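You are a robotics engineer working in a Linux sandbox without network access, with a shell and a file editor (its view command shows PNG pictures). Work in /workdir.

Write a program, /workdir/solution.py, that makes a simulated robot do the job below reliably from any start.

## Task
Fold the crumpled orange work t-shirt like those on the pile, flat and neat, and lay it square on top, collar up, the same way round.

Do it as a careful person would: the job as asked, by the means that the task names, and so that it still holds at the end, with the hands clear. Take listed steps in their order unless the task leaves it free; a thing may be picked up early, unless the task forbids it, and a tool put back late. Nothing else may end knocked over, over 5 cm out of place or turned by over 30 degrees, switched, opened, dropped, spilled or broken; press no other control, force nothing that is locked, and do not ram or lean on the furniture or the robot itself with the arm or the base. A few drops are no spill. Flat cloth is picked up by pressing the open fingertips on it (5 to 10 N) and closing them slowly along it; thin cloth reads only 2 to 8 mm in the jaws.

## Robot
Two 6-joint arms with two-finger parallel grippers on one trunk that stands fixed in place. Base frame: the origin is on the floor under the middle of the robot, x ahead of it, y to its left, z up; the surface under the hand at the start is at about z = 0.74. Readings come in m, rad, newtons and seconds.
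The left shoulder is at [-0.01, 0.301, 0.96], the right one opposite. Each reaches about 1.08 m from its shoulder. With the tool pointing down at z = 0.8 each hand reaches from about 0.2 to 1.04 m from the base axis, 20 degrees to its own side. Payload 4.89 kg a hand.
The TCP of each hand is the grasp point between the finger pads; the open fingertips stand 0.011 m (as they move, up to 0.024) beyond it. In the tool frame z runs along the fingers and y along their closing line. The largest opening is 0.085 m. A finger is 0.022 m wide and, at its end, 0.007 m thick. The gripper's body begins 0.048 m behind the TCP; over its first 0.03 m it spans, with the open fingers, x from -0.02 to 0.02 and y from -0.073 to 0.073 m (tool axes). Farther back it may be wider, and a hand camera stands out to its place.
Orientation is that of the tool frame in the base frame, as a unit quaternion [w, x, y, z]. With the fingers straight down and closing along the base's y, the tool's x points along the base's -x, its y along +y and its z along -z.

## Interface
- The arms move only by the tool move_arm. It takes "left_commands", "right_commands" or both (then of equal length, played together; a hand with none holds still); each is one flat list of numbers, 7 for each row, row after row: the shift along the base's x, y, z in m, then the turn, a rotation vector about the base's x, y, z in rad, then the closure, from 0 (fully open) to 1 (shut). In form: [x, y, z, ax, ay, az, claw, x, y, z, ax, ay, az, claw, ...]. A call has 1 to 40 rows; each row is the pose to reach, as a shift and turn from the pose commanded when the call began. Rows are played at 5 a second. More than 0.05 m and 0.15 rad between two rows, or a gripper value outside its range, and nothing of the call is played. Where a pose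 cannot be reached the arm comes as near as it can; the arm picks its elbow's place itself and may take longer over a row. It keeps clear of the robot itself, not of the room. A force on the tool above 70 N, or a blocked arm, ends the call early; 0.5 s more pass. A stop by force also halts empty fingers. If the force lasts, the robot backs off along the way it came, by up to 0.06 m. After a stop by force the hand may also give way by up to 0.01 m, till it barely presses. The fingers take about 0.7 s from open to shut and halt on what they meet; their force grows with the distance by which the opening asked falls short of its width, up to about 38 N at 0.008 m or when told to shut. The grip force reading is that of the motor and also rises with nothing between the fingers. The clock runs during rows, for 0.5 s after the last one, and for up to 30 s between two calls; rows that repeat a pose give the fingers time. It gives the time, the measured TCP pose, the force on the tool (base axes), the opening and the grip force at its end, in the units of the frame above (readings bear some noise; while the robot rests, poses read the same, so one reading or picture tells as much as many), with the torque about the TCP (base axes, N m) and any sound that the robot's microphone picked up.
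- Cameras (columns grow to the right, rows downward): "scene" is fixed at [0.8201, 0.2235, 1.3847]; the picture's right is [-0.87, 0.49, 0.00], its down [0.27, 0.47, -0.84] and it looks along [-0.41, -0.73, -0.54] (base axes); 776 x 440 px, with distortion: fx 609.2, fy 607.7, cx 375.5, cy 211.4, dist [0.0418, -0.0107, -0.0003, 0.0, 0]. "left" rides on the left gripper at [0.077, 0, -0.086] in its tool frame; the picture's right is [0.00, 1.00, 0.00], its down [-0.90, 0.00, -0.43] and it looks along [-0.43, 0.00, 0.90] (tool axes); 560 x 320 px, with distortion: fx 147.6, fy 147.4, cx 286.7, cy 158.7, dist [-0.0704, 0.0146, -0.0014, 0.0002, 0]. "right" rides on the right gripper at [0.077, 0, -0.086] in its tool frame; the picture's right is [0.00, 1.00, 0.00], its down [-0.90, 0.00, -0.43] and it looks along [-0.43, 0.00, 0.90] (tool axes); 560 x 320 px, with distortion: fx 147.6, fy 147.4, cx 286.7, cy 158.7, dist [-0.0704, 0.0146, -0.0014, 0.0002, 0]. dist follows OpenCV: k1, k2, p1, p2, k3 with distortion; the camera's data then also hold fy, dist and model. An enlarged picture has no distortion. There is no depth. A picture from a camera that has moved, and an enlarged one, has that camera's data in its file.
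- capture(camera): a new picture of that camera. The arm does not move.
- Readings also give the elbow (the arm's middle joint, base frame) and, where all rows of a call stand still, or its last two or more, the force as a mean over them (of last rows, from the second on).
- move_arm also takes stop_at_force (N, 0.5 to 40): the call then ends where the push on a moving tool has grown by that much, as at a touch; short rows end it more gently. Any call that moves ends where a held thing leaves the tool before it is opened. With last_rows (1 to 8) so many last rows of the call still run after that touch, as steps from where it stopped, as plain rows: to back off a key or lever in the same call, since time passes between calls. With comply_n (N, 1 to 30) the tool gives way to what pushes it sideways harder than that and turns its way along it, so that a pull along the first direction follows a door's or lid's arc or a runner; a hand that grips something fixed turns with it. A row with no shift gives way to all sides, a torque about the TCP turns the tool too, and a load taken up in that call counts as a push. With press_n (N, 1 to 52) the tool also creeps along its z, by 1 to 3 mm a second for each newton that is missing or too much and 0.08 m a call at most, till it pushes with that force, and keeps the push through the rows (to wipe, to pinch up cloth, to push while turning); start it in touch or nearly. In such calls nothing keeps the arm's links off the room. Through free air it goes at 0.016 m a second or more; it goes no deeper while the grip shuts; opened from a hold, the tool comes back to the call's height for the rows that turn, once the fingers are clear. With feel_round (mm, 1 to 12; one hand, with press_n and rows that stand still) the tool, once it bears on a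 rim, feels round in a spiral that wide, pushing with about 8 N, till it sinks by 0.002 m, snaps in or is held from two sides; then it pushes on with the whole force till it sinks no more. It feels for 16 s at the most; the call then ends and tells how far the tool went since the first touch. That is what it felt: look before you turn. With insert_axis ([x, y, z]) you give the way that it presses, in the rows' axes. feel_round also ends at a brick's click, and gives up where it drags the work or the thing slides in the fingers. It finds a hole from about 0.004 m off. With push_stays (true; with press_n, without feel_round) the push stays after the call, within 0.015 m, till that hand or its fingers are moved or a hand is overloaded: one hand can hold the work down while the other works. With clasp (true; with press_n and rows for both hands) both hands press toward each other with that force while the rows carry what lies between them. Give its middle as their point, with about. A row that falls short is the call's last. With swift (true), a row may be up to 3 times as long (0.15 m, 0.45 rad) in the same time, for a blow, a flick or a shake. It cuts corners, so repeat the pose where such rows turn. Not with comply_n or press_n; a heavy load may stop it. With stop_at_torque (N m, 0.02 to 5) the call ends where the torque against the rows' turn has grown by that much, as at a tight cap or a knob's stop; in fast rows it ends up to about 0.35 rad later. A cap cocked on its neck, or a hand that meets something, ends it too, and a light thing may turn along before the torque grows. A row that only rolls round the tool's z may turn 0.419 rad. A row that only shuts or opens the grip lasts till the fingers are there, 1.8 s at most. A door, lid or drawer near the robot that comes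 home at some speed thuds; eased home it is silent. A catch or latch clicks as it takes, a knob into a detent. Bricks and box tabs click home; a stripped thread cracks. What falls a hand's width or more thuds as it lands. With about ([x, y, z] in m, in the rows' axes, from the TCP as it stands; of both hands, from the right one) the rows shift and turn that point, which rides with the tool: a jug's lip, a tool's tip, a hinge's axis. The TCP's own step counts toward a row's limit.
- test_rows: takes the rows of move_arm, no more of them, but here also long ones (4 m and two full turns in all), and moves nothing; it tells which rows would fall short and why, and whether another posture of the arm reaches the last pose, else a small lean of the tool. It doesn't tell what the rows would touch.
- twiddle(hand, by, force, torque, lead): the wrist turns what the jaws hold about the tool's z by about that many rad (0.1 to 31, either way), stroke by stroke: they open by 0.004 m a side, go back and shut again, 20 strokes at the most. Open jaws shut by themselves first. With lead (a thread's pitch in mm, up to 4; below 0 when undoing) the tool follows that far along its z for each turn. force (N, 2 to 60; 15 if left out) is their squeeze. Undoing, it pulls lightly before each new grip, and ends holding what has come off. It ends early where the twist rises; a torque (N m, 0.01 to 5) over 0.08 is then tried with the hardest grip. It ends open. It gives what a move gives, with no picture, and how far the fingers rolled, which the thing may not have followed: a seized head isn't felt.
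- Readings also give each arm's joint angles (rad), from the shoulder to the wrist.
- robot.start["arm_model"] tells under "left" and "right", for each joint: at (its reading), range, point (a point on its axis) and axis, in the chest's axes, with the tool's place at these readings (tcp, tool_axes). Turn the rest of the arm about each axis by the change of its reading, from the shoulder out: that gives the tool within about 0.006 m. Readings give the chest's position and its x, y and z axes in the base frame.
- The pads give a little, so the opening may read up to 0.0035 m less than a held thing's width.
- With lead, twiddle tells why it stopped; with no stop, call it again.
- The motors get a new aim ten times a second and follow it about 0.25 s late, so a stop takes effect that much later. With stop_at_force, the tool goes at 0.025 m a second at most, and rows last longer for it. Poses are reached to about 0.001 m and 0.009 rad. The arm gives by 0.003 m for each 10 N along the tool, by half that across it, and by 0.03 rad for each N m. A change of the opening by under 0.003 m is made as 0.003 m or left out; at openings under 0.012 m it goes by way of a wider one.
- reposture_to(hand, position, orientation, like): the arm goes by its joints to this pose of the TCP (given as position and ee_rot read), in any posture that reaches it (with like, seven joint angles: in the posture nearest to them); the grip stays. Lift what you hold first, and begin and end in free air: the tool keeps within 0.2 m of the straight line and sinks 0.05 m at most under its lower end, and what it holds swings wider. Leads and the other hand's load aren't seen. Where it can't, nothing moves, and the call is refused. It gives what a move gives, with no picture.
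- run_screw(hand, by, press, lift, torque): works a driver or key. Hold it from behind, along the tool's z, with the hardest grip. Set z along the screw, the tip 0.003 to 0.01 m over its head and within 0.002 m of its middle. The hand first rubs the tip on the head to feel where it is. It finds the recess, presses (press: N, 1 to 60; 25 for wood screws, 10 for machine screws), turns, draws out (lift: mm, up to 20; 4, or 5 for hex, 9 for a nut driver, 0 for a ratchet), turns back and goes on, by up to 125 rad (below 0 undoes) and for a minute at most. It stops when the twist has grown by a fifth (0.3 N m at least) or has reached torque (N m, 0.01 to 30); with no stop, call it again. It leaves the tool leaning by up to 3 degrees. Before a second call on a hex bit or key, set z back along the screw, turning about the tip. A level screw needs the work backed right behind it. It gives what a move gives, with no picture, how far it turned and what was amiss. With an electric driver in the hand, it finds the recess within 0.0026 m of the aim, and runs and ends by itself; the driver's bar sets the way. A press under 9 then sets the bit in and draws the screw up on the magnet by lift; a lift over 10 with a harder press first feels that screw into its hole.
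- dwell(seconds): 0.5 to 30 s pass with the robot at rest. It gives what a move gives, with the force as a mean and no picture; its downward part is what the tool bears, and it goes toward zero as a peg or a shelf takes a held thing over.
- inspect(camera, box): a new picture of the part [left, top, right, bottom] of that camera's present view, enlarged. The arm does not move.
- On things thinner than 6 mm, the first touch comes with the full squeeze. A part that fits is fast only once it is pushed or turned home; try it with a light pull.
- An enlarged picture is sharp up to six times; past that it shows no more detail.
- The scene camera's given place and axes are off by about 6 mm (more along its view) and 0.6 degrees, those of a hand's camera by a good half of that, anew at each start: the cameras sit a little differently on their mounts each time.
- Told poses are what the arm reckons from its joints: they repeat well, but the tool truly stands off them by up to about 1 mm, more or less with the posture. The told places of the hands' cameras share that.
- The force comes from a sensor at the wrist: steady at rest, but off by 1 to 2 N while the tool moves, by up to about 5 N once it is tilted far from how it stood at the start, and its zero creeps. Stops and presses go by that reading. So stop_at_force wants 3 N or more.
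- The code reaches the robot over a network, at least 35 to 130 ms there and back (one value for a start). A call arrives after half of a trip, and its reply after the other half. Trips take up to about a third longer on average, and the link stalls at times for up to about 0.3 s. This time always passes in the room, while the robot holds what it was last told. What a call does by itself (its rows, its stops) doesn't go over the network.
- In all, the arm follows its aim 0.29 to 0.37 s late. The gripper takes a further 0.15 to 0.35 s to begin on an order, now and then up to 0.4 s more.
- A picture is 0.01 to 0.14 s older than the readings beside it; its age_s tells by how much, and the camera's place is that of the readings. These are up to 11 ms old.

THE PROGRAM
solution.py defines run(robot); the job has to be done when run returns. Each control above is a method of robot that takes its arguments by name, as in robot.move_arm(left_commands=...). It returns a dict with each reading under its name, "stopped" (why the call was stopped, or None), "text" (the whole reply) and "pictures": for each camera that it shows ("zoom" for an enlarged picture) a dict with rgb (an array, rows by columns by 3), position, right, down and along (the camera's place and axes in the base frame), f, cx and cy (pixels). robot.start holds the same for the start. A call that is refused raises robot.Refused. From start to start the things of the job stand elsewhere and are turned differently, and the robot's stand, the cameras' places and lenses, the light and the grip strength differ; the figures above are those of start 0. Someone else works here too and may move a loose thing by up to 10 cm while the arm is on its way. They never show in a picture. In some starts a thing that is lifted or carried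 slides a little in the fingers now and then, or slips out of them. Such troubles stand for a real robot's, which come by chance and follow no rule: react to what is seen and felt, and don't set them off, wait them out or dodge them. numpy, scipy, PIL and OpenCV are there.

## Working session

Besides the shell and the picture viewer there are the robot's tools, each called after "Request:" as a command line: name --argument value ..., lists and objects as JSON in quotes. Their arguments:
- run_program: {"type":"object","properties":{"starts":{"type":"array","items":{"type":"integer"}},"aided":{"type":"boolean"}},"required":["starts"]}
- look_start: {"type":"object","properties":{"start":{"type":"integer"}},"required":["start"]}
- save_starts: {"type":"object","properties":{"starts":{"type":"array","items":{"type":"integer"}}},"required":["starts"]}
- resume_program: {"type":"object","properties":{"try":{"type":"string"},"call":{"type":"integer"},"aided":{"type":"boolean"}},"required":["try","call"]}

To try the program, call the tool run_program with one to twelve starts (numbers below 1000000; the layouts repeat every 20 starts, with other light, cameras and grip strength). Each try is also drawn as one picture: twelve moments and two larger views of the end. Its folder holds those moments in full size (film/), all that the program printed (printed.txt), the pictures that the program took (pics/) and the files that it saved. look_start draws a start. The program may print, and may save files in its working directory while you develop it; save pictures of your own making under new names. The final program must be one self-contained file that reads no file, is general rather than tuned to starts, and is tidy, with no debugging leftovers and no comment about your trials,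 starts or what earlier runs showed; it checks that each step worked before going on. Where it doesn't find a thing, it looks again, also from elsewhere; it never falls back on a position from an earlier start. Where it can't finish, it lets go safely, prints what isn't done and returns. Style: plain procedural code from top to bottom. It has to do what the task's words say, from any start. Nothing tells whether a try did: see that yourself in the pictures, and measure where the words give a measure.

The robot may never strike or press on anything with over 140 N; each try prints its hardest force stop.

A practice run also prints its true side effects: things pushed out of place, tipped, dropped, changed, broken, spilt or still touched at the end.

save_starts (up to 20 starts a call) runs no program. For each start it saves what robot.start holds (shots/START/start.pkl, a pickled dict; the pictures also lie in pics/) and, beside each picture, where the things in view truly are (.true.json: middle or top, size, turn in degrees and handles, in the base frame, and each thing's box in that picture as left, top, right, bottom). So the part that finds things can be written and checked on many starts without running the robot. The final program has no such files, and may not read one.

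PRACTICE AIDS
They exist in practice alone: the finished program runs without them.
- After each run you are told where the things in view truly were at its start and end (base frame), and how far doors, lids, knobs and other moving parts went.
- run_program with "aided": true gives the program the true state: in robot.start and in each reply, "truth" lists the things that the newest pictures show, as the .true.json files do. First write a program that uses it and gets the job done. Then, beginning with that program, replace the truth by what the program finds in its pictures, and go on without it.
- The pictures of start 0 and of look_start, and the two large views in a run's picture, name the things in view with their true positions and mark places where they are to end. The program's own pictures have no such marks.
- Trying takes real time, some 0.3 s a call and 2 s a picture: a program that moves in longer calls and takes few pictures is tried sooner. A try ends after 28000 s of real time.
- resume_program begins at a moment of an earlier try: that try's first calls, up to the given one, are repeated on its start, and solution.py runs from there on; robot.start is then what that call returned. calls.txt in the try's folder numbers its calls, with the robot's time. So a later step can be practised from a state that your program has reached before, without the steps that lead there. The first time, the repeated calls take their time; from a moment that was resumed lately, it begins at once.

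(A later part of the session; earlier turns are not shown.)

```bash
cd /workdir/dev; cat job.py
```

```text
# ---------------------------------------------------------------- looking

LIMIT = 5200  # DEV


def look(h, near, y, z, least_tilt=0):
    """A picture from above that shows the table from x = near on; the other hand makes room unless it holds the shirt."""
    options = []
    for inward in np.arange(0, 0.31, 0.05):
        for tilt in range(least_tilt, 45, 4):
            rot = tool(0, tilt, 0)
            eye = [near + (z - TABLE) * np.tan(np.radians(21 - tilt)), y + inward * np.sign(ARM_BASE[h][1] - y), z]
            pos = eye - rot.apply([0.077, 0, -0.086])
            options.append((5000 * strain(h, pos, rot) + tilt + 100 * inward, pos, rot))
    goals = {h: [raised(h, 0.95), (*min(options, key=lambda option: option[0])[1:], 0.0), ()]}
    if S["claw"][OTHER[h]] < 1:
        goals[OTHER[h]] = parked(OTHER[h])
    go(goals)
    reply = S["robot"].capture(camera=h)  # DEV
    S["truth"] = truth(reply); return reply["pictures"][h]  # DEV
    return S["robot"].capture(camera=h)["pictures"][h]


def enlarge(h, pic, xy, margin):
    """An enlarged picture of the part of the table around these points."""
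    low, high = np.min(xy, 0) - margin, np.max(xy, 0) + margin
    u, v = project(pic, [(x, y, TABLE) for x in (low[0], high[0]) for y in (low[1], high[1])])
    rows, cols = pic["rgb"].shape[:2]
    part = [np.clip(u.min(), 0, cols - 61), np.clip(v.min(), 0, rows - 61), np.clip(u.max(), 60, cols - 1), np.clip(v.max(), 60, rows - 1)]
    return S["robot"].inspect(camera=h, box=[int(edge) for edge in part])["pictures"]["zoom"]


def survey():
    """Finds the pile, the table's front edge and the bin."""
    for h, near, y in (("right", 0.22, -0.45), ("right", 0.32, -0.75), ("right", 0.32, -0.1), ("left", 0.25, 0.3)):
        pic = look(h, near, y, 1.41)
        keep("survey", pic)  # DEV
        S["pile"] = pile_in(pic)
        if S["pile"] is not None:
            S["front"], S["end"], S["bin"] = room_in(pic)
            S["pile shade"] = pile_shade(pic)
            found = cloth_in(pic)[1]
            S["shirt y"] = found[0][:, 1].mean() if found else S["pile"][1] + 0.5
            log("survey", S["pile"], S["front"], S["end"], S["pile shade"], S["bin"], S["shirt y"])  # DEV
            return True
    return False


def look_at_pile():
    pic = look("right", S["pile"][0] - 0.25, S["pile"][1], 1.33)
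    pic = enlarge("right", pic, place(S["pile"], FOLDED), 0.11)
    keep("pile", pic)  # DEV
    return pic


def find_pile():
    """Measures the pile's place and shade anew; tells whether it was seen."""
    for shift in (0, -0.08, 0.16):
        S["pile"][0] += shift
        pic = look_at_pile()
        seen = pile_in(pic, S["pile"])
        log("pile", S["pile"], seen)  # DEV
        if seen is not None:
            S["pile"] = seen
            S["pile shade"] = pile_shade(pic)
            return True
    S["pile"][0] -= 0.08
    return False


def find_shirt(near=None):
    """The table's map and the shirt's outline, seen from above it; the outline is None if it isn't found."""
    places = [S["shirt y"]] + [S["pile"][1] + dy for dy in (0.3, 0.9, -0.1)]
    for tries_left in range(3, -1, -1):
        y = places.pop(0)
        hand = "left" if y > 0.05 else "right"
        pic = look(hand, max(0.22, S["front"] - 0.02), y, 1.36, 12) if near is None else look(hand, near, y, 1.3)
        moved = pile_in(pic)
        if moved is not None and 0.04 < np.linalg.norm(moved[:2] - S["pile"][:2]) < 0.14 and abs(moved[2] - S["pile"][2]) < 0.6:
            log("pile moved", moved)  # DEV
            S["pile"] = moved
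        found = cloth_in(pic)[1]
        if not found:
            continue
        S["shirt y"] = (found[0][:, 1].min() + found[0][:, 1].max()) / 2
        if abs(S["shirt y"] - y) < 0.2 or not tries_left:
            pic = enlarge(hand, pic, found[0], 0.06)
            keep("shirt", pic)  # DEV
            view, closer = cloth_in(pic)
            return view, (closer or found)[0]
        places.insert(0, S["shirt y"])
    return None, None


# ---------------------------------------------------------------- spreading

def pile_left():
    return S["pile"][1] + PILE_WIDTH / 2


def free_middle():
    """The y of the free table between the pile and the bin, as near to the robot's middle as may be."""
    return min(max(0, pile_left() + 0.45), S["bin"][1] - 0.3)


def take_heap(ring):
    """Closes a hand in the top of a heap; gives the hand and its yaw, or None."""
    middle = ring.mean(0)
    h = "left" if middle[1] > 0 else "right"
    go({h: [raised(h, 1.0), (np.r_[middle, 0.95], tool(), 0.0), (np.r_[middle, 0.83],), (None, None, 0.5), (None, None, 1.0), ()], OTHER[h]: parked(OTHER[h])})
    status("heap")  # DEV
    return (h, 0) if holds(h) else None


def take_spot(h, spot, turn=0, level=TABLE, claw=0.55):
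    """Pinches the cloth with one hand, across a line of this turn; gives the hand and its yaw, or None."""
    rot, yaw, _ = pinch_pose(h, spot, turn, wanted=-turn or -90 * SIDE[h])
    log("spot", h, spot, turn + yaw)  # DEV
    held = pinch({h: (spot, rot)}, level, claw)
    if held is False:
        let_go([h])
    return (h, turn + yaw) if held else None


def take_end(ring, attempt):
    """Pinches the shirt at its far corner or, where that has not helped, at another."""
    for degrees in [(0, 20, 180, -20)[attempt % 4], 180, 80, -80]:
        spot = tip(ring, spin(np.radians(degrees)) @ [1, 0], 0.4)
        h = "left" if spot[1] > 0 else "right"
        if reachable(h, spot):
            go({OTHER[h]: parked(OTHER[h])})
            return take_spot(h, spot)
    return None


def trail(h, yaw, hang, run, low):
    """Lets the shirt hang from one hand, then trails it toward that hand's side; gives about where its tail lies, or None."""
    x, y = max(0.52, S["front"] + 0.18), min(max(0, pile_left() + 0.3), S["bin"][1] - 0.22)
    up = np.r_[fingertip(h)[:2], max(fingertip(h)[2], 1.0)]
    go({h: sweep(h, [up, (x, y, TABLE + hang + 0.1)], yaw, 1.0) + [(), ()], OTHER[h]: parked(OTHER[h])})
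    status("hung")  # DEV
    if holds(h):
        go({h: sweep(h, [(x, y, TABLE + hang), (x, y + SIDE[h] * run, TABLE + low)], yaw, 1.0)})
    S["shirt y"] = y + SIDE[h] * 0.15
    return np.array([x, y + SIDE[h] * 0.08]) if holds(h) else None


def take_tail(h, about):
    """Pinches the end of the shirt that the other hand trails; gives the hand and its yaw, or None."""
    for _ in range(2):
        pic = look(h, about[0] - 0.24, about[1] + SIDE[h] * 0.18, 1.26)
        keep("tail", pic)  # DEV
        found = cloth_in(pic)[1]
        if not found or not holds(OTHER[h]):
            return None
        ring = min(found, key=lambda ring: np.linalg.norm(ring - about, axis=1).min())
        held = take_spot(h, tip(ring, np.array([0, SIDE[h]])))
        if held:
            return held
    return None


def unravel(held, passes, bunched=False):
    """Passes the held shirt from hand to hand by its lowest points, which leads to two opposite corners, and lays it out by them."""
    yaws = {}
    for left in range(passes - 1, -1, -1):
        if held is None:
            return False
        h, yaws[h] = held[0], held[1]
        about = trail(h, yaws[h], *((0.54, 0.45, 0.16) if bunched and left else (0.8, 0.55, 0.33)))
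        held = None if about is None else take_tail(OTHER[h], about)
        if held and left:
            go({OTHER[h]: [raised(OTHER[h], 0.95)], h: [(S["pos"][h] - [0, SIDE[h] * 0.06, 0],)]})
            let_go([h], 0.0)
    if held is None:
        return False
    yaws[held[0]] = held[1]
    x, y = max(0.42, S["front"] + 0.06), free_middle()
    S["shirt y"] = y
    line = {"length": np.linalg.norm(fingertip("left") - fingertip("right")) - 0.02, "yaw": yaws}
    go({h: sweep(h, [np.r_[fingertip(h)[:2], TABLE + 0.2]], yaws[h], 1.0) for h in HANDS})
    if not carry(line, [(x + 0.25, y, TABLE + z, 0, 0) for z in (0.3, 0.55, 0.55)]):
        return False
    line["length"] = tauten(0.85 - line["length"]) - 0.03
    log("stretch", line["length"])  # DEV
    return lay(line, 0.46, x + 0.46, x, y, 0.0)


def side_spots(fit, ring, s, by_sleeve=False):
    """The hem corner and the shoulder (or the top of the sleeve) of one side."""
    return [inset(ring, on_table(fit, uv), 0.009) for uv in ((s * 0.225, 0.02), (s * 0.255, 0.557) if by_sleeve else (s * 0.185, 0.598))]


def left_first(spots):
    return sorted(spots, key=lambda p: -p[1])


def clean_sides(fit, ring):
    """The sides that lie open and in reach, along with the hem or their shoulder, the nearer first."""
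    hem, collar = shown(fit, -0.22, 0.22, -0.01, 0.005) > 0.68, shown(fit, -0.18, 0.18, 0.6, 0.7) > 0.65
    sides = []
    for s in (-1, 1):
        likely = (hem or collar) and any(within(ring, p) for p in on_table(fit, [(s * 0.27, 0.47), (s * 0.26, 0.525)]))
        lies_open = shown(fit, s * 0.23, s * 0.25, 0.04, 0.33) > 0.55 and (hem or shown(fit, s * 0.07, s * 0.2, 0.6, 0.7) > 0.5)
        if area(ring) > 0.17 and fit["score"] > (0.55 if likely else 1.15) and lies_open:
            sides += [s] * all(reachable(h, p) for h, p in zip(HANDS, left_first(side_spots(fit, ring, s))))
    return sorted(sides, key=lambda s: place(fit["pose"], [s, 0])[0])


def spread(fit, ring, s):
    """Lifts the shirt by one side and lays it out flat, away from the robot; taken by its near side, it is turned over."""
    turns_over = s * np.cos(fit["pose"][2]) < 0
    sleeve_shows, collar_shows = shown(fit, s * 0.2, s * 0.29, 0.54, 0.62) > 0.7, shown(fit, -0.18, 0.18, 0.6, 0.7) > 0.65
    by_sleeve = (turns_over or not collar_shows) and sleeve_shows and on_table(fit, (s * 0.255, 0.557))[0] > S["front"] + 0.02
    hem, top = side_spots(fit, ring, s, by_sleeve)
    line = take_line(*left_first([hem, top]))
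    if line is None:
        return False
    full, collar, drop = (0.54, 0.125, 0.6) if by_sleeve else (0.58, 0.085, 0.56)
    half = max(line["length"], full - 0.02) / 2
    left, right, best = (half + collar, half + 0.02, -0.08) if top[1] > hem[1] else (half + 0.02, half + collar, 0.08)
    y = min(max(best, pile_left() + right + 0.03), S["bin"][1] - max(left + 0.015, half + (0.14 if line["yaw"]["left"] < 0 else 0.065)))
    x = max(0.87, S["front"] + 0.495) + 0.015 * by_sleeve
    S["shirt y"] = y + (left - right) / 2
    log("spread", s, "over", turns_over, "sleeve", by_sleeve, x, y, "length", line["length"])  # DEV
    if not lift(line, np.array([0.5, y, TABLE + drop + 0.04, 0, 0.025])):
        return False
    taut = 0.025 if line["length"] > full - 0.035 else tauten(full - line["length"]) - 0.008 - line["length"]
    return lay(line, drop, x - drop - 0.02, x, y, taut)


def set_down():
    """Puts down on the free table whatever a hand still holds, and opens both hands."""
    holding = [h for h in HANDS if S["claw"][h] == 1 and holds(h)]
    low = all(fingertip(h)[2] < TABLE + 0.08 for h in holding)
    shut = [h for h in HANDS if S["claw"][h] > 0.5 and (low or h not in holding[:1])]
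    if shut:
        let_go(shut, 0.2)
    if holding and not low:
        h = holding[0]
        x, y, _ = S["rot"][h].apply([-1, 0, 0]) * [1, 1, 0] + S["rot"][h].apply([0, 1, 0])[[1, 0, 2]] * [1, -1, 0]
        middle = np.array([max(0.52, S["front"] + 0.2), free_middle()])
        way = [np.r_[fingertip(h)[:2], 1.25], np.r_[middle, 1.55], np.r_[middle, 1.35], np.r_[middle + [0, SIDE[h] * 0.25], TABLE + 0.07]]
        go({h: sweep(h, way, np.degrees(np.arctan2(y, x)), 1.0), OTHER[h]: parked(OTHER[h])})
        let_go([h], 0.0)
        S["shirt y"] = middle[1]


# ---------------------------------------------------------------- folding

def fold_spots(fit, ring):
    """The two ends of the line that halves the shirt, the one for the left hand first."""
    q, spots = unplace(fit["pose"], ring), []
    for s in (-1, 1):
        v = unplace(fit["pose"], on_table(fit, [s * 0.24, FOLD_AT]))[1]
        spots.append(place(fit["pose"], [s * ((s * q[np.abs(q[:, 1] - v) < 0.01, 0]).max(initial=0) - 0.015), v]))
    return spots


def lies_flat(fit, ring):
    edges = [shown(fit, s * 0.23, s * 0.25, 0.05, 0.34) for s in (-1, 1)] + [shown(fit, -0.22, 0.22, -0.01, 0.005), shown(fit, -0.18, 0.18, 0.6, 0.7)]
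    lengths = np.linalg.norm(on_table(fit, [(-0.15, 0.632), (0.15, 0.632)]) - on_table(fit, [(-0.15, 0), (0.15, 0)]), axis=1)
    width = np.linalg.norm(np.subtract(*fold_spots(fit, ring)))
    log("  edges", np.array(edges), "lengths", lengths, "width", width)  # DEV
    return fit["score"] > 1.4 and min(edges) > 0.6 and area(ring) > 0.275 and lengths.min() > 0.605 and width > 0.385


def pile_stand():
    """The y at which both hands reach all of the pile's top."""
    return max(S["pile"][1], ARM_BASE["left"][1] + 0.13 - np.sqrt(1.03 ** 2 - (S["pile"][0] + 0.11 - ARM_BASE["left"][0]) ** 2))


def look_at_half(pose):
    S["shirt y"] = pose[1]
    view, ring = find_shirt(pose[0] - 0.07)
    if S["truth"]: log("  truth", unplace(pose, np.array(S["truth"]["own_corners"] + [S["truth"]["neck"]])[:, :2]))  # DEV
    return None if ring is None else halved(view, ring, pose)


def fold_in_half(line):
    """Lifts the shirt by its middle and lays it down doubled, beside where the pile will stand; gives its measures, or None."""
    y = max(pile_stand() + 0.43, min(pile_stand() + 0.48, S["bin"][1] - 0.3))
    before_bin = y > S["bin"][1] - 0.27
    x = max(0.32, S["front"] + 0.035) if before_bin else max(0.42, S["front"] + 0.04)
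    x_from = min(x + 0.44, S["bin"][0] - 0.01 if before_bin else 2, ARM_BASE["right"][0] + np.sqrt(1.06 ** 2 - (y - 0.23 - ARM_BASE["right"][1]) ** 2))
    S["shirt y"] = y
    if not lift(line, np.array([np.clip(x + 0.25, 0.5, 0.72), y, TABLE + 0.46, 0, 0.01])):
        return None
    taut = tauten(0.5 - line["length"]) - 0.008 - line["length"]
    log("taut", line["length"], taut, "from", x_from - x)  # DEV
    return look_at_half(np.array([x - 0.012, y, -np.pi / 2])) if lay(line, 0.38, x_from, x, y, taut) else None


def push_pile(goal):
    """Slides the pile along the table to this place with the right hand's parted fingers, low against its side."""
    shift = goal - S["pile"][:2]
    s = np.sign(shift[1])
    rot = tool(np.degrees(S["pile"][2]) + 90 + 90 * s)
    touch = place(S["pile"], [s * (PILE_WIDTH / 2 + 0.013), -0.015])

    def at(xy, back, z):
        return np.r_[xy - [0, s * back], z + fingertips(0)], rot, 0.0

    go({"right": [raised("right", 0.95), at(touch, 0.045, 0.93), at(touch, 0.04, 0.77), ()]})
    go({"right": [at(touch, 0.03, TABLE + 0.007)]}, stop_at_force=10)
    low = max(TABLE + 0.007, S["pos"]["right"][2] - fingertips(0))
    go({"right": [at(touch, 0, low), at(touch + shift, 0, low), ()]}, step=0.016)
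    status("pushed")  # DEV
    go({"right": [at(touch + shift, 0.035, low + 0.006), at(touch + shift, 0.05, 0.93)]})
    S["pile"][:2] = goal


def return_pile():
    """Pushes the pile back to where it stood; tells whether its outline is there."""
    for pushes_left in (2, 1, 0):
        if abs(S["pile"][1] - S["home"][1]) > 0.015:
            push_pile(S["home"][:2])
        outlines = blobs(orange(top_view(look_at_pile(), PILE_TOP - 0.009)), 0.07)
        if not outlines:
            return False
        u, v = unplace(S["home"], min(outlines, key=lambda ring: np.linalg.norm(ring.mean(0) - S["home"][:2]))).T
        left, right, near = np.array([-u.min(), u.max(), -v.min()]) - [PILE_WIDTH / 2, PILE_WIDTH / 2, PILE_LENGTH / 2]
        log("home", S["home"], left, right, near)  # DEV
        if not 0.03 < left < 0.2 or not pushes_left:
            return max(abs(left - right) / 2, abs(near)) < 0.035
        S["pile"][1] = S["home"][1] + left


def fold_onto_pile(half):
    """Lifts the doubled shirt by its right crease and lays it on the pile so that both sides are turned under."""
    # The first pinch raises a ridge; it takes another to catch all layers, with the hem that lies underneath.
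    for again in range(3):
        near, far = 0.016, 0.62 - half["length"] - 0.01 * again
        line = take_line(place(half["pose"], [0.138, far]), place(half["pose"], [0.138, near]), claw=0.48)
        if line is None:
            return False
        if again == 2 or again == 1 and S["last"]["left_gripper_width"] > 0.0045:
            break
        let_go(HANDS)

    def at(u, z, more=0.012):
        return np.array([*place(S["pile"], [u, (near + far - half["length"]) / 2]), PILE_TOP + z, np.degrees(S["pile"][2]), more])

    up = np.r_[line["middle"] + [0, 0.03], at(0, 0.5)[2:]]
    if not lift(line, up) or not carry(line, between(up, at(0.14, 0.53), 3) + [at(0.14, 0.51)] * 2):
        return False
    status("hanging")  # DEV
    under = between(at(0.14, 0.51), at(-0.06, 0.27), 3) + [at(-0.24, 0.26), at(-0.16, 0.275)]
    over = between(at(-0.16, 0.275), at(0.096, 0.045), 4) + [at(0.116, 0.025, 0)] * 2
    if not carry(line, under + over, step=0.03):
        return False
    status("down")  # DEV
    let_go(HANDS)
    go({h: [raised(h, 1.0)] for h in HANDS})
    return True


def pat_down():
    """Flattens both creases of the shirt on the pile with the right hand's parted fingertips."""
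    rot, way = tool(np.degrees(S["pile"][2]) + 180), [raised("right", 1.0), ()]
    for spot in ((0.112, 0.06), (0.112, -0.08), (0.112, -0.125), (-0.112, 0.06), (-0.112, -0.08), (-0.112, -0.125)):
        way += [(np.r_[place(S["pile"], spot), PILE_TOP + up + fingertips(0)], rot, 0.0) for up in (0.08, 0.04, 0.013, 0.013, 0.08)]
    go({"left": parked("left")})
    go({"right": way})


def stack(half, margin):
    """Draws the pile within reach of both hands, folds the doubled shirt onto it and pushes it back; gives what is amiss."""
    if not find_pile():
        return ["the pile was not found"]
    S.setdefault("home", S["pile"].copy())
    if pile_stand() > S["pile"][1] + 0.01:
        push_pile(np.array([S["home"][0], pile_stand()]))
        find_pile()
    for _ in range(2):
        half = half and look_at_half(half["pose"])
        laid = half and fold_onto_pile(half)
        set_down()
        if laid:
            pat_down()
            break
    amiss = faults(*on_pile(look_at_pile()), margin)
    if S["truth"]: log("  truth", unplace(S["pile"], np.array(S["truth"]["own_corners"] + [S["truth"]["neck"]])[:, :2]), S["truth"]["top_z"])  # DEV
    if not return_pile():
        amiss.append("the pile is not in its place")
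    log("AMISS", amiss)  # DEV
    return amiss


def take_off_pile():
    """Gathers an edge of the shirt on the pile and lays the shirt out on the table; tells whether it lay there and came away."""
    for spot, turn in (((-0.15, 0.08), 90), ((0.15, 0.08), 90), ((0, -0.2), 0), ((-0.15, -0.12), 90), ((0, 0.1), 0)):
        ring = on_pile(look_at_pile())[1]
        if ring is None:
            return False
        part = blobs(fill(ring) & fill(place(S["pile"], FOLDED)), 0)[0]
        held = take_spot("right", inset(part, place(S["pile"], spot), 0.022), turn, PILE_TOP + 0.008, 0.1)
        if held:
            unravel(held, 2)
            return True
    return False


def fold_shirt():
    """Works on the shirt, one step after each look, till it lies neatly on the pile; gives what is amiss in the end."""
    unravels = spreads = misses = 0
    while S["last"]["clock"] < PATIENCE:
        set_down()
        view, ring = find_shirt()
        if ring is None:
            if not take_off_pile():
                return ["the shirt is not folded, and it was not found or could not be picked up"]
            continue
        fit = fit_shirt(ring)
        front_up = len(lettering(view, fill(ring) & fill(on_table(fit, box(0.12, 0.4, 0.56))))) * RES ** 2 > 4e-4
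        sides = clean_sides(fit, ring) if spreads < 5 else []
        status("LOOK")  # DEV
        log("  fit", S["n"], fit["pose"], "score", fit["score"], "area", area(ring), "print", int(front_up), "sides", sides)  # DEV
        if lies_flat(fit, ring) and front_up and misses < 2:
            line = take_line(*fold_spots(fit, ring))
            unravels, spreads, misses = 0, 0, 0 if line else misses + 1
            half = line and fold_in_half(line)
            if half:
                amiss = stack(half, 0.004 if S["last"]["clock"] < PATIENCE / 3 else 0.0)
                if not amiss or S["last"]["clock"] > PATIENCE - 500:
                    return amiss
                unravels = int(take_off_pile())
        elif sides:
            spread(fit, ring, sides[0])
            spreads, misses = spreads + 1, 0
        else:
            if np.ptp(ring, axis=0).max() < 0.36 and misses % 2 == 0:
                done = unravel(take_heap(ring), 2, bunched=True)
            else:
                done = unravel(take_end(ring, max(0, unravels - 1) + misses), 1 if unravels % 3 and not spreads else 2)
            unravels, spreads, misses = (unravels + 1, 0, 0) if done else (0, 0, misses + 1)
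    return ["the shirt is not folded"]


def run(robot):
    begin(robot)
    try:
        amiss = fold_shirt() if survey() else ["the pile was not found"]
        if not amiss and S["last"]["clock"] < 345: log("TRIAL", take_off_pile()); set_down(); find_shirt(); find_pile()  # DEV
    except robot.Refused as refusal:
        amiss = [f"a move was refused ({refusal})"]
        for h in HANDS:
            adopt_pose(h)
    set_down()
    go({h: parked(h) for h in HANDS})
    status("END")  # DEV
    print("Not done: " + "; ".join(amiss) + "." if amiss else "The shirt lies folded on the pile.")
```

```bash
cd /workdir/dev; cat t_v5.py; cat pk.py; cat lg.py; cat cs.py; cat ed.py; ls ../runs | tail -30; nproc; ls ../runs/022_start81
```

```text
import glob,re,os,pickle,sys
from vis import *
G={}; exec(open('/workdir/solution.py').read(),G); S=G['S']; S['n']=0
G['log']=lambda *a: print('     ',*[np.round(x, 3).tolist() if isinstance(x, (np.ndarray, np.floating, float)) else x for x in a])
for d in sorted(sum([glob.glob(f'/workdir/runs/{a}*') for a in sys.argv[1].split(',')],[])):
    L=open(d+'/log.txt').read(); fs=sorted(glob.glob(d+'/p[0-9]*_*.pkl'))
    pic=load([f for f in fs if 'survey' in f][-1]); S['pile']=G['pile_in'](pic); S['front'],S['end'],S['bin']=G['room_in'](pic)
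    print(d[-11:],'end',round(S['end'],3),'true',round(S['pile'][1]+1.274,3),'shade',round(float(G['pile_shade'](pic)),3))
    for m in re.finditer(r'PACKET (\d+) (\[.*?\])',L):
        n=int(m[1]); S['pile']=np.array(eval(m[2])); hp=np.array(eval(re.findall(r'half (\[.*?\])',L[:m.start()])[-1]))
        num=lambda f:int(os.path.basename(f)[1:3])
        half=[f for f in fs if 'shirt' in f and num(f)<n][-1]; S['pile shade']=G['pile_shade'](load([f for f in fs if 'pile' in f and num(f)<n][-1]))
        view,rings=G['cloth_in'](load(half)); h=G['halved'](view,rings[0],hp)
        pk=load(glob.glob(d+f'/p{n:02d}_*.pkl')[0])
        print('   =>',bool(h),round(float(S['pile shade']),3),round(float(G['pile_shade'](pk)),3),G['faults'](*G['on_pile'](pk),0.004))
"""packet sheet: pk.py run starts -> half-folded, packet (with the pile's outline), end"""
import sys,glob,os,re
from vis import *
rows=[]
def centre(p,z):
    o=ortho(p,z=z,res=0.004,grid=False).astype(float); m=(o[...,0]>1.7*o[...,1])&(o[...,0]>50); r,c=np.nonzero(m); return 1.3-np.median(r)*.004,1.3-np.median(c)*.004
for s in sys.argv[2].split(','):
    d=f'/workdir/runs/{sys.argv[1]}_start{s}'
    for l in [l for l in open(d+'/log.txt') if l.startswith('PACKET')]:
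        n=int(l.split()[1]); px,py,th=eval(l[l.index('['):l.index(']')+1]); ims=[]
        fs=sorted(glob.glob(d+'/p[0-9]*_*.pkl')); half=[f for f in fs if 'shirt' in f and int(os.path.basename(f)[1:3])<n][-1]
        for f,z,k in ((half,0.745,0),(glob.glob(d+f'/p{n:02d}_*.pkl')[0],0.785,1),((glob.glob(d+f'/p{n+1:02d}_pile.pkl')+[None])[0],0.785,2)):
            if not f: ims.append(np.zeros((380,320,3),np.uint8)); continue
            p=load(f); cx,cy=(px,py) if k==1 else centre(p,z); res=0.0018 if k==0 else 0.00125
            im=ortho(p,z=z,x0=cx-res*190,x1=cx+res*191,y0=cy-res*160,y1=cy+res*161,res=res,grid=False)[:380,:320].copy()
            if k==1:
                c,sn=np.cos(th),np.sin(th); P=[(px+c*u-sn*v,py+sn*u+c*v) for u,v in((-.143,-.186),(.143,-.186),(.143,.186),(-.143,.186))]
                cv2.polylines(im,[np.array([((cy+res*161-y)/res,(cx+res*191-x)/res) for x,y in P]).round().astype(np.int32)],True,(0,0,255))
            cv2.putText(im,f'{s}:{os.path.basename(f)[1:3]}',(4,374),0,0.6,(255,255,255)); ims.append(im)
        rows.append(np.hstack(ims))
rows+=[np.zeros_like(rows[0])]*(len(rows)%2)
save('/workdir/pics/o1.png',np.vstack([np.hstack(rows[i:i+2]) for i in range(0,len(rows),2)]))
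import sys,glob,re
for d in sorted(glob.glob(f'/workdir/runs/{sys.argv[1]}*')):
    print('==',d.split('/')[-1]); out=[]
    for l in open(d+'/log.txt'):
        l=l.strip()
        if l.startswith('fit'):
            m=re.match(r'fit (\d+) \[.*, (\S+)\] score (\S+) area (\S+) print (\S+) sides (.*)',l); out.append(f'\n #{m[1]} t{clk:.0f} th{float(m[2])*57.3%360:.0f} s{float(m[3]):.2f} A{m[4]} pr{float(m[5]):.0f} {m[6]}')
        elif l.startswith('edges'):
            n=[float(x) for x in re.findall(r'[\d.]+',l)]
            out.append(' e'+''.join(str(min(9,int(x*10))) for x in n[:4])+(f' l{n[4]:.3f},{n[5]:.3f} w{n[6]:.3f}' if min(n[:4])>0.3 else ''))
        elif l.startswith('[LOOK]'): clk=float(re.search(r'clk (\S+)',l)[1])
        elif l.startswith('stretch'): out.append(' L'+l.split()[1])
        elif l.startswith('spread'): out.append(' '+('FLIP' if 'over True' in l else 'SPREAD')+('s' if 'sleeve True' in l else ''))
        elif l.startswith('! stopped'):
            if 'the force' not in l or '70' in l: out.append(' STOP:'+l[10:50])
        elif l.startswith('!'): out.append(' !'+l[2:12])
        elif l.startswith('?'): out.append(' ?')
        elif l.startswith('[pinched]'): out.append(' p('+','.join(str(round(float(w)*1000,1)) for w in re.findall(r'w(0\.0\d*)',l) if float(w)<0.03)+')')
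        elif l.startswith('[pinch not'): out.append(' NOTREACHED')
        elif l.startswith('half'): out.append('\n   H'+re.sub(r"[' ]",'',l[4:]))
        elif l.startswith('truth'): out.append('\n     T'+re.sub(r"[' ]",'',l[5:]))
        elif l.split()[0] in ('PACKET','AMISS','home','taut','TOP'): out.append('\n   '+l)
    print(''.join(out)[1:]); print('  ',[l for l in open(d+'/log.txt') if l.startswith('[')][-1][:45])
"""contact sheet: cs.py run starts pattern [max]"""
import sys,glob,os
from vis import *
run=sys.argv[1]; pat=sys.argv[3].split(','); mx=int(sys.argv[4]) if len(sys.argv)>4 else 7; skip=int(sys.argv[5]) if len(sys.argv)>5 else 1
rows=[]
for s in sys.argv[2].split(','):
    fs=[f for f in sorted(glob.glob(f'/workdir/runs/{run}_start{s}/p[0-9]*_*.pkl')) if any(p in os.path.basename(f) for p in pat)][skip:skip+mx]
    ims=[]
    for f in fs:
        p=load(f); c=p["position"]+p["along"]*(0.745-p["position"][2])/p["along"][2]
        cy=c[1]; im=ortho(p,x0=0.2,x1=1.1,y0=cy-0.52,y1=cy+0.52,res=0.004,grid=False)[:224,:258].copy()
        cv2.putText(im,f"{s}:{os.path.basename(f)[1:3]} y{cy:.2f}",(3,218),0,0.45,(255,255,255)); ims.append(im)
    ims+=[np.zeros((224,258,3),np.uint8)]*(-len(ims)%7)
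    rows+=[np.hstack(ims[i:i+7]) for i in range(0,len(ims),7)]
save('/workdir/pics/o1.png',np.vstack(rows))
def sub(f,a,b):
    s=open(f).read(); assert s.count(a)==1,(f,a[:60],s.count(a)); open(f,'w').write(s.replace(a,b))
def between(f,a,b,new):
    s=open(f).read(); i=s.index(a); j=s.index(b,i) if b else len(s); open(f,'w').write(s[:i]+new+s[j:])
020_start47
020_start50
020_start51
020_start52
020_start54
020_start59
021_start60
021_start61
021_start62
021_start63
021_start64
021_start66
021_start68
021_start70
021_start72
021_start73
021_start76
021_start79
022_start80
022_start81
022_start83
022_start85
022_start86
022_start87
022_start88
022_start90
022_start92
022_start94
022_start95
022_start99
2
calls.txt
film
film.png
log.txt
p01_survey.pkl
p02_shirt.pkl
p03_tail.pkl
p04_tail.pkl
p05_shirt.pkl
p06_shirt.pkl
p07_shirt.pkl
p08_shirt.pkl
p09_shirt.pkl
p10_shirt.pkl
p11_pile.pkl
p12_pile.pkl
p13_shirt.pkl
p14_pile.pkl
p15_pile.pkl
p16_pile.pkl
p17_shirt.pkl
p18_tail.pkl
p19_tail.pkl
p20_shirt.pkl
p21_shirt.pkl
p22_tail.pkl
p23_tail.pkl
p24_shirt.pkl
p25_shirt.pkl
p26_shirt.pkl
p27_shirt.pkl
p28_pile.pkl
p29_shirt.pkl
p30_pile.pkl
p31_pile.pkl
pics
printed.txt
solution.py
```

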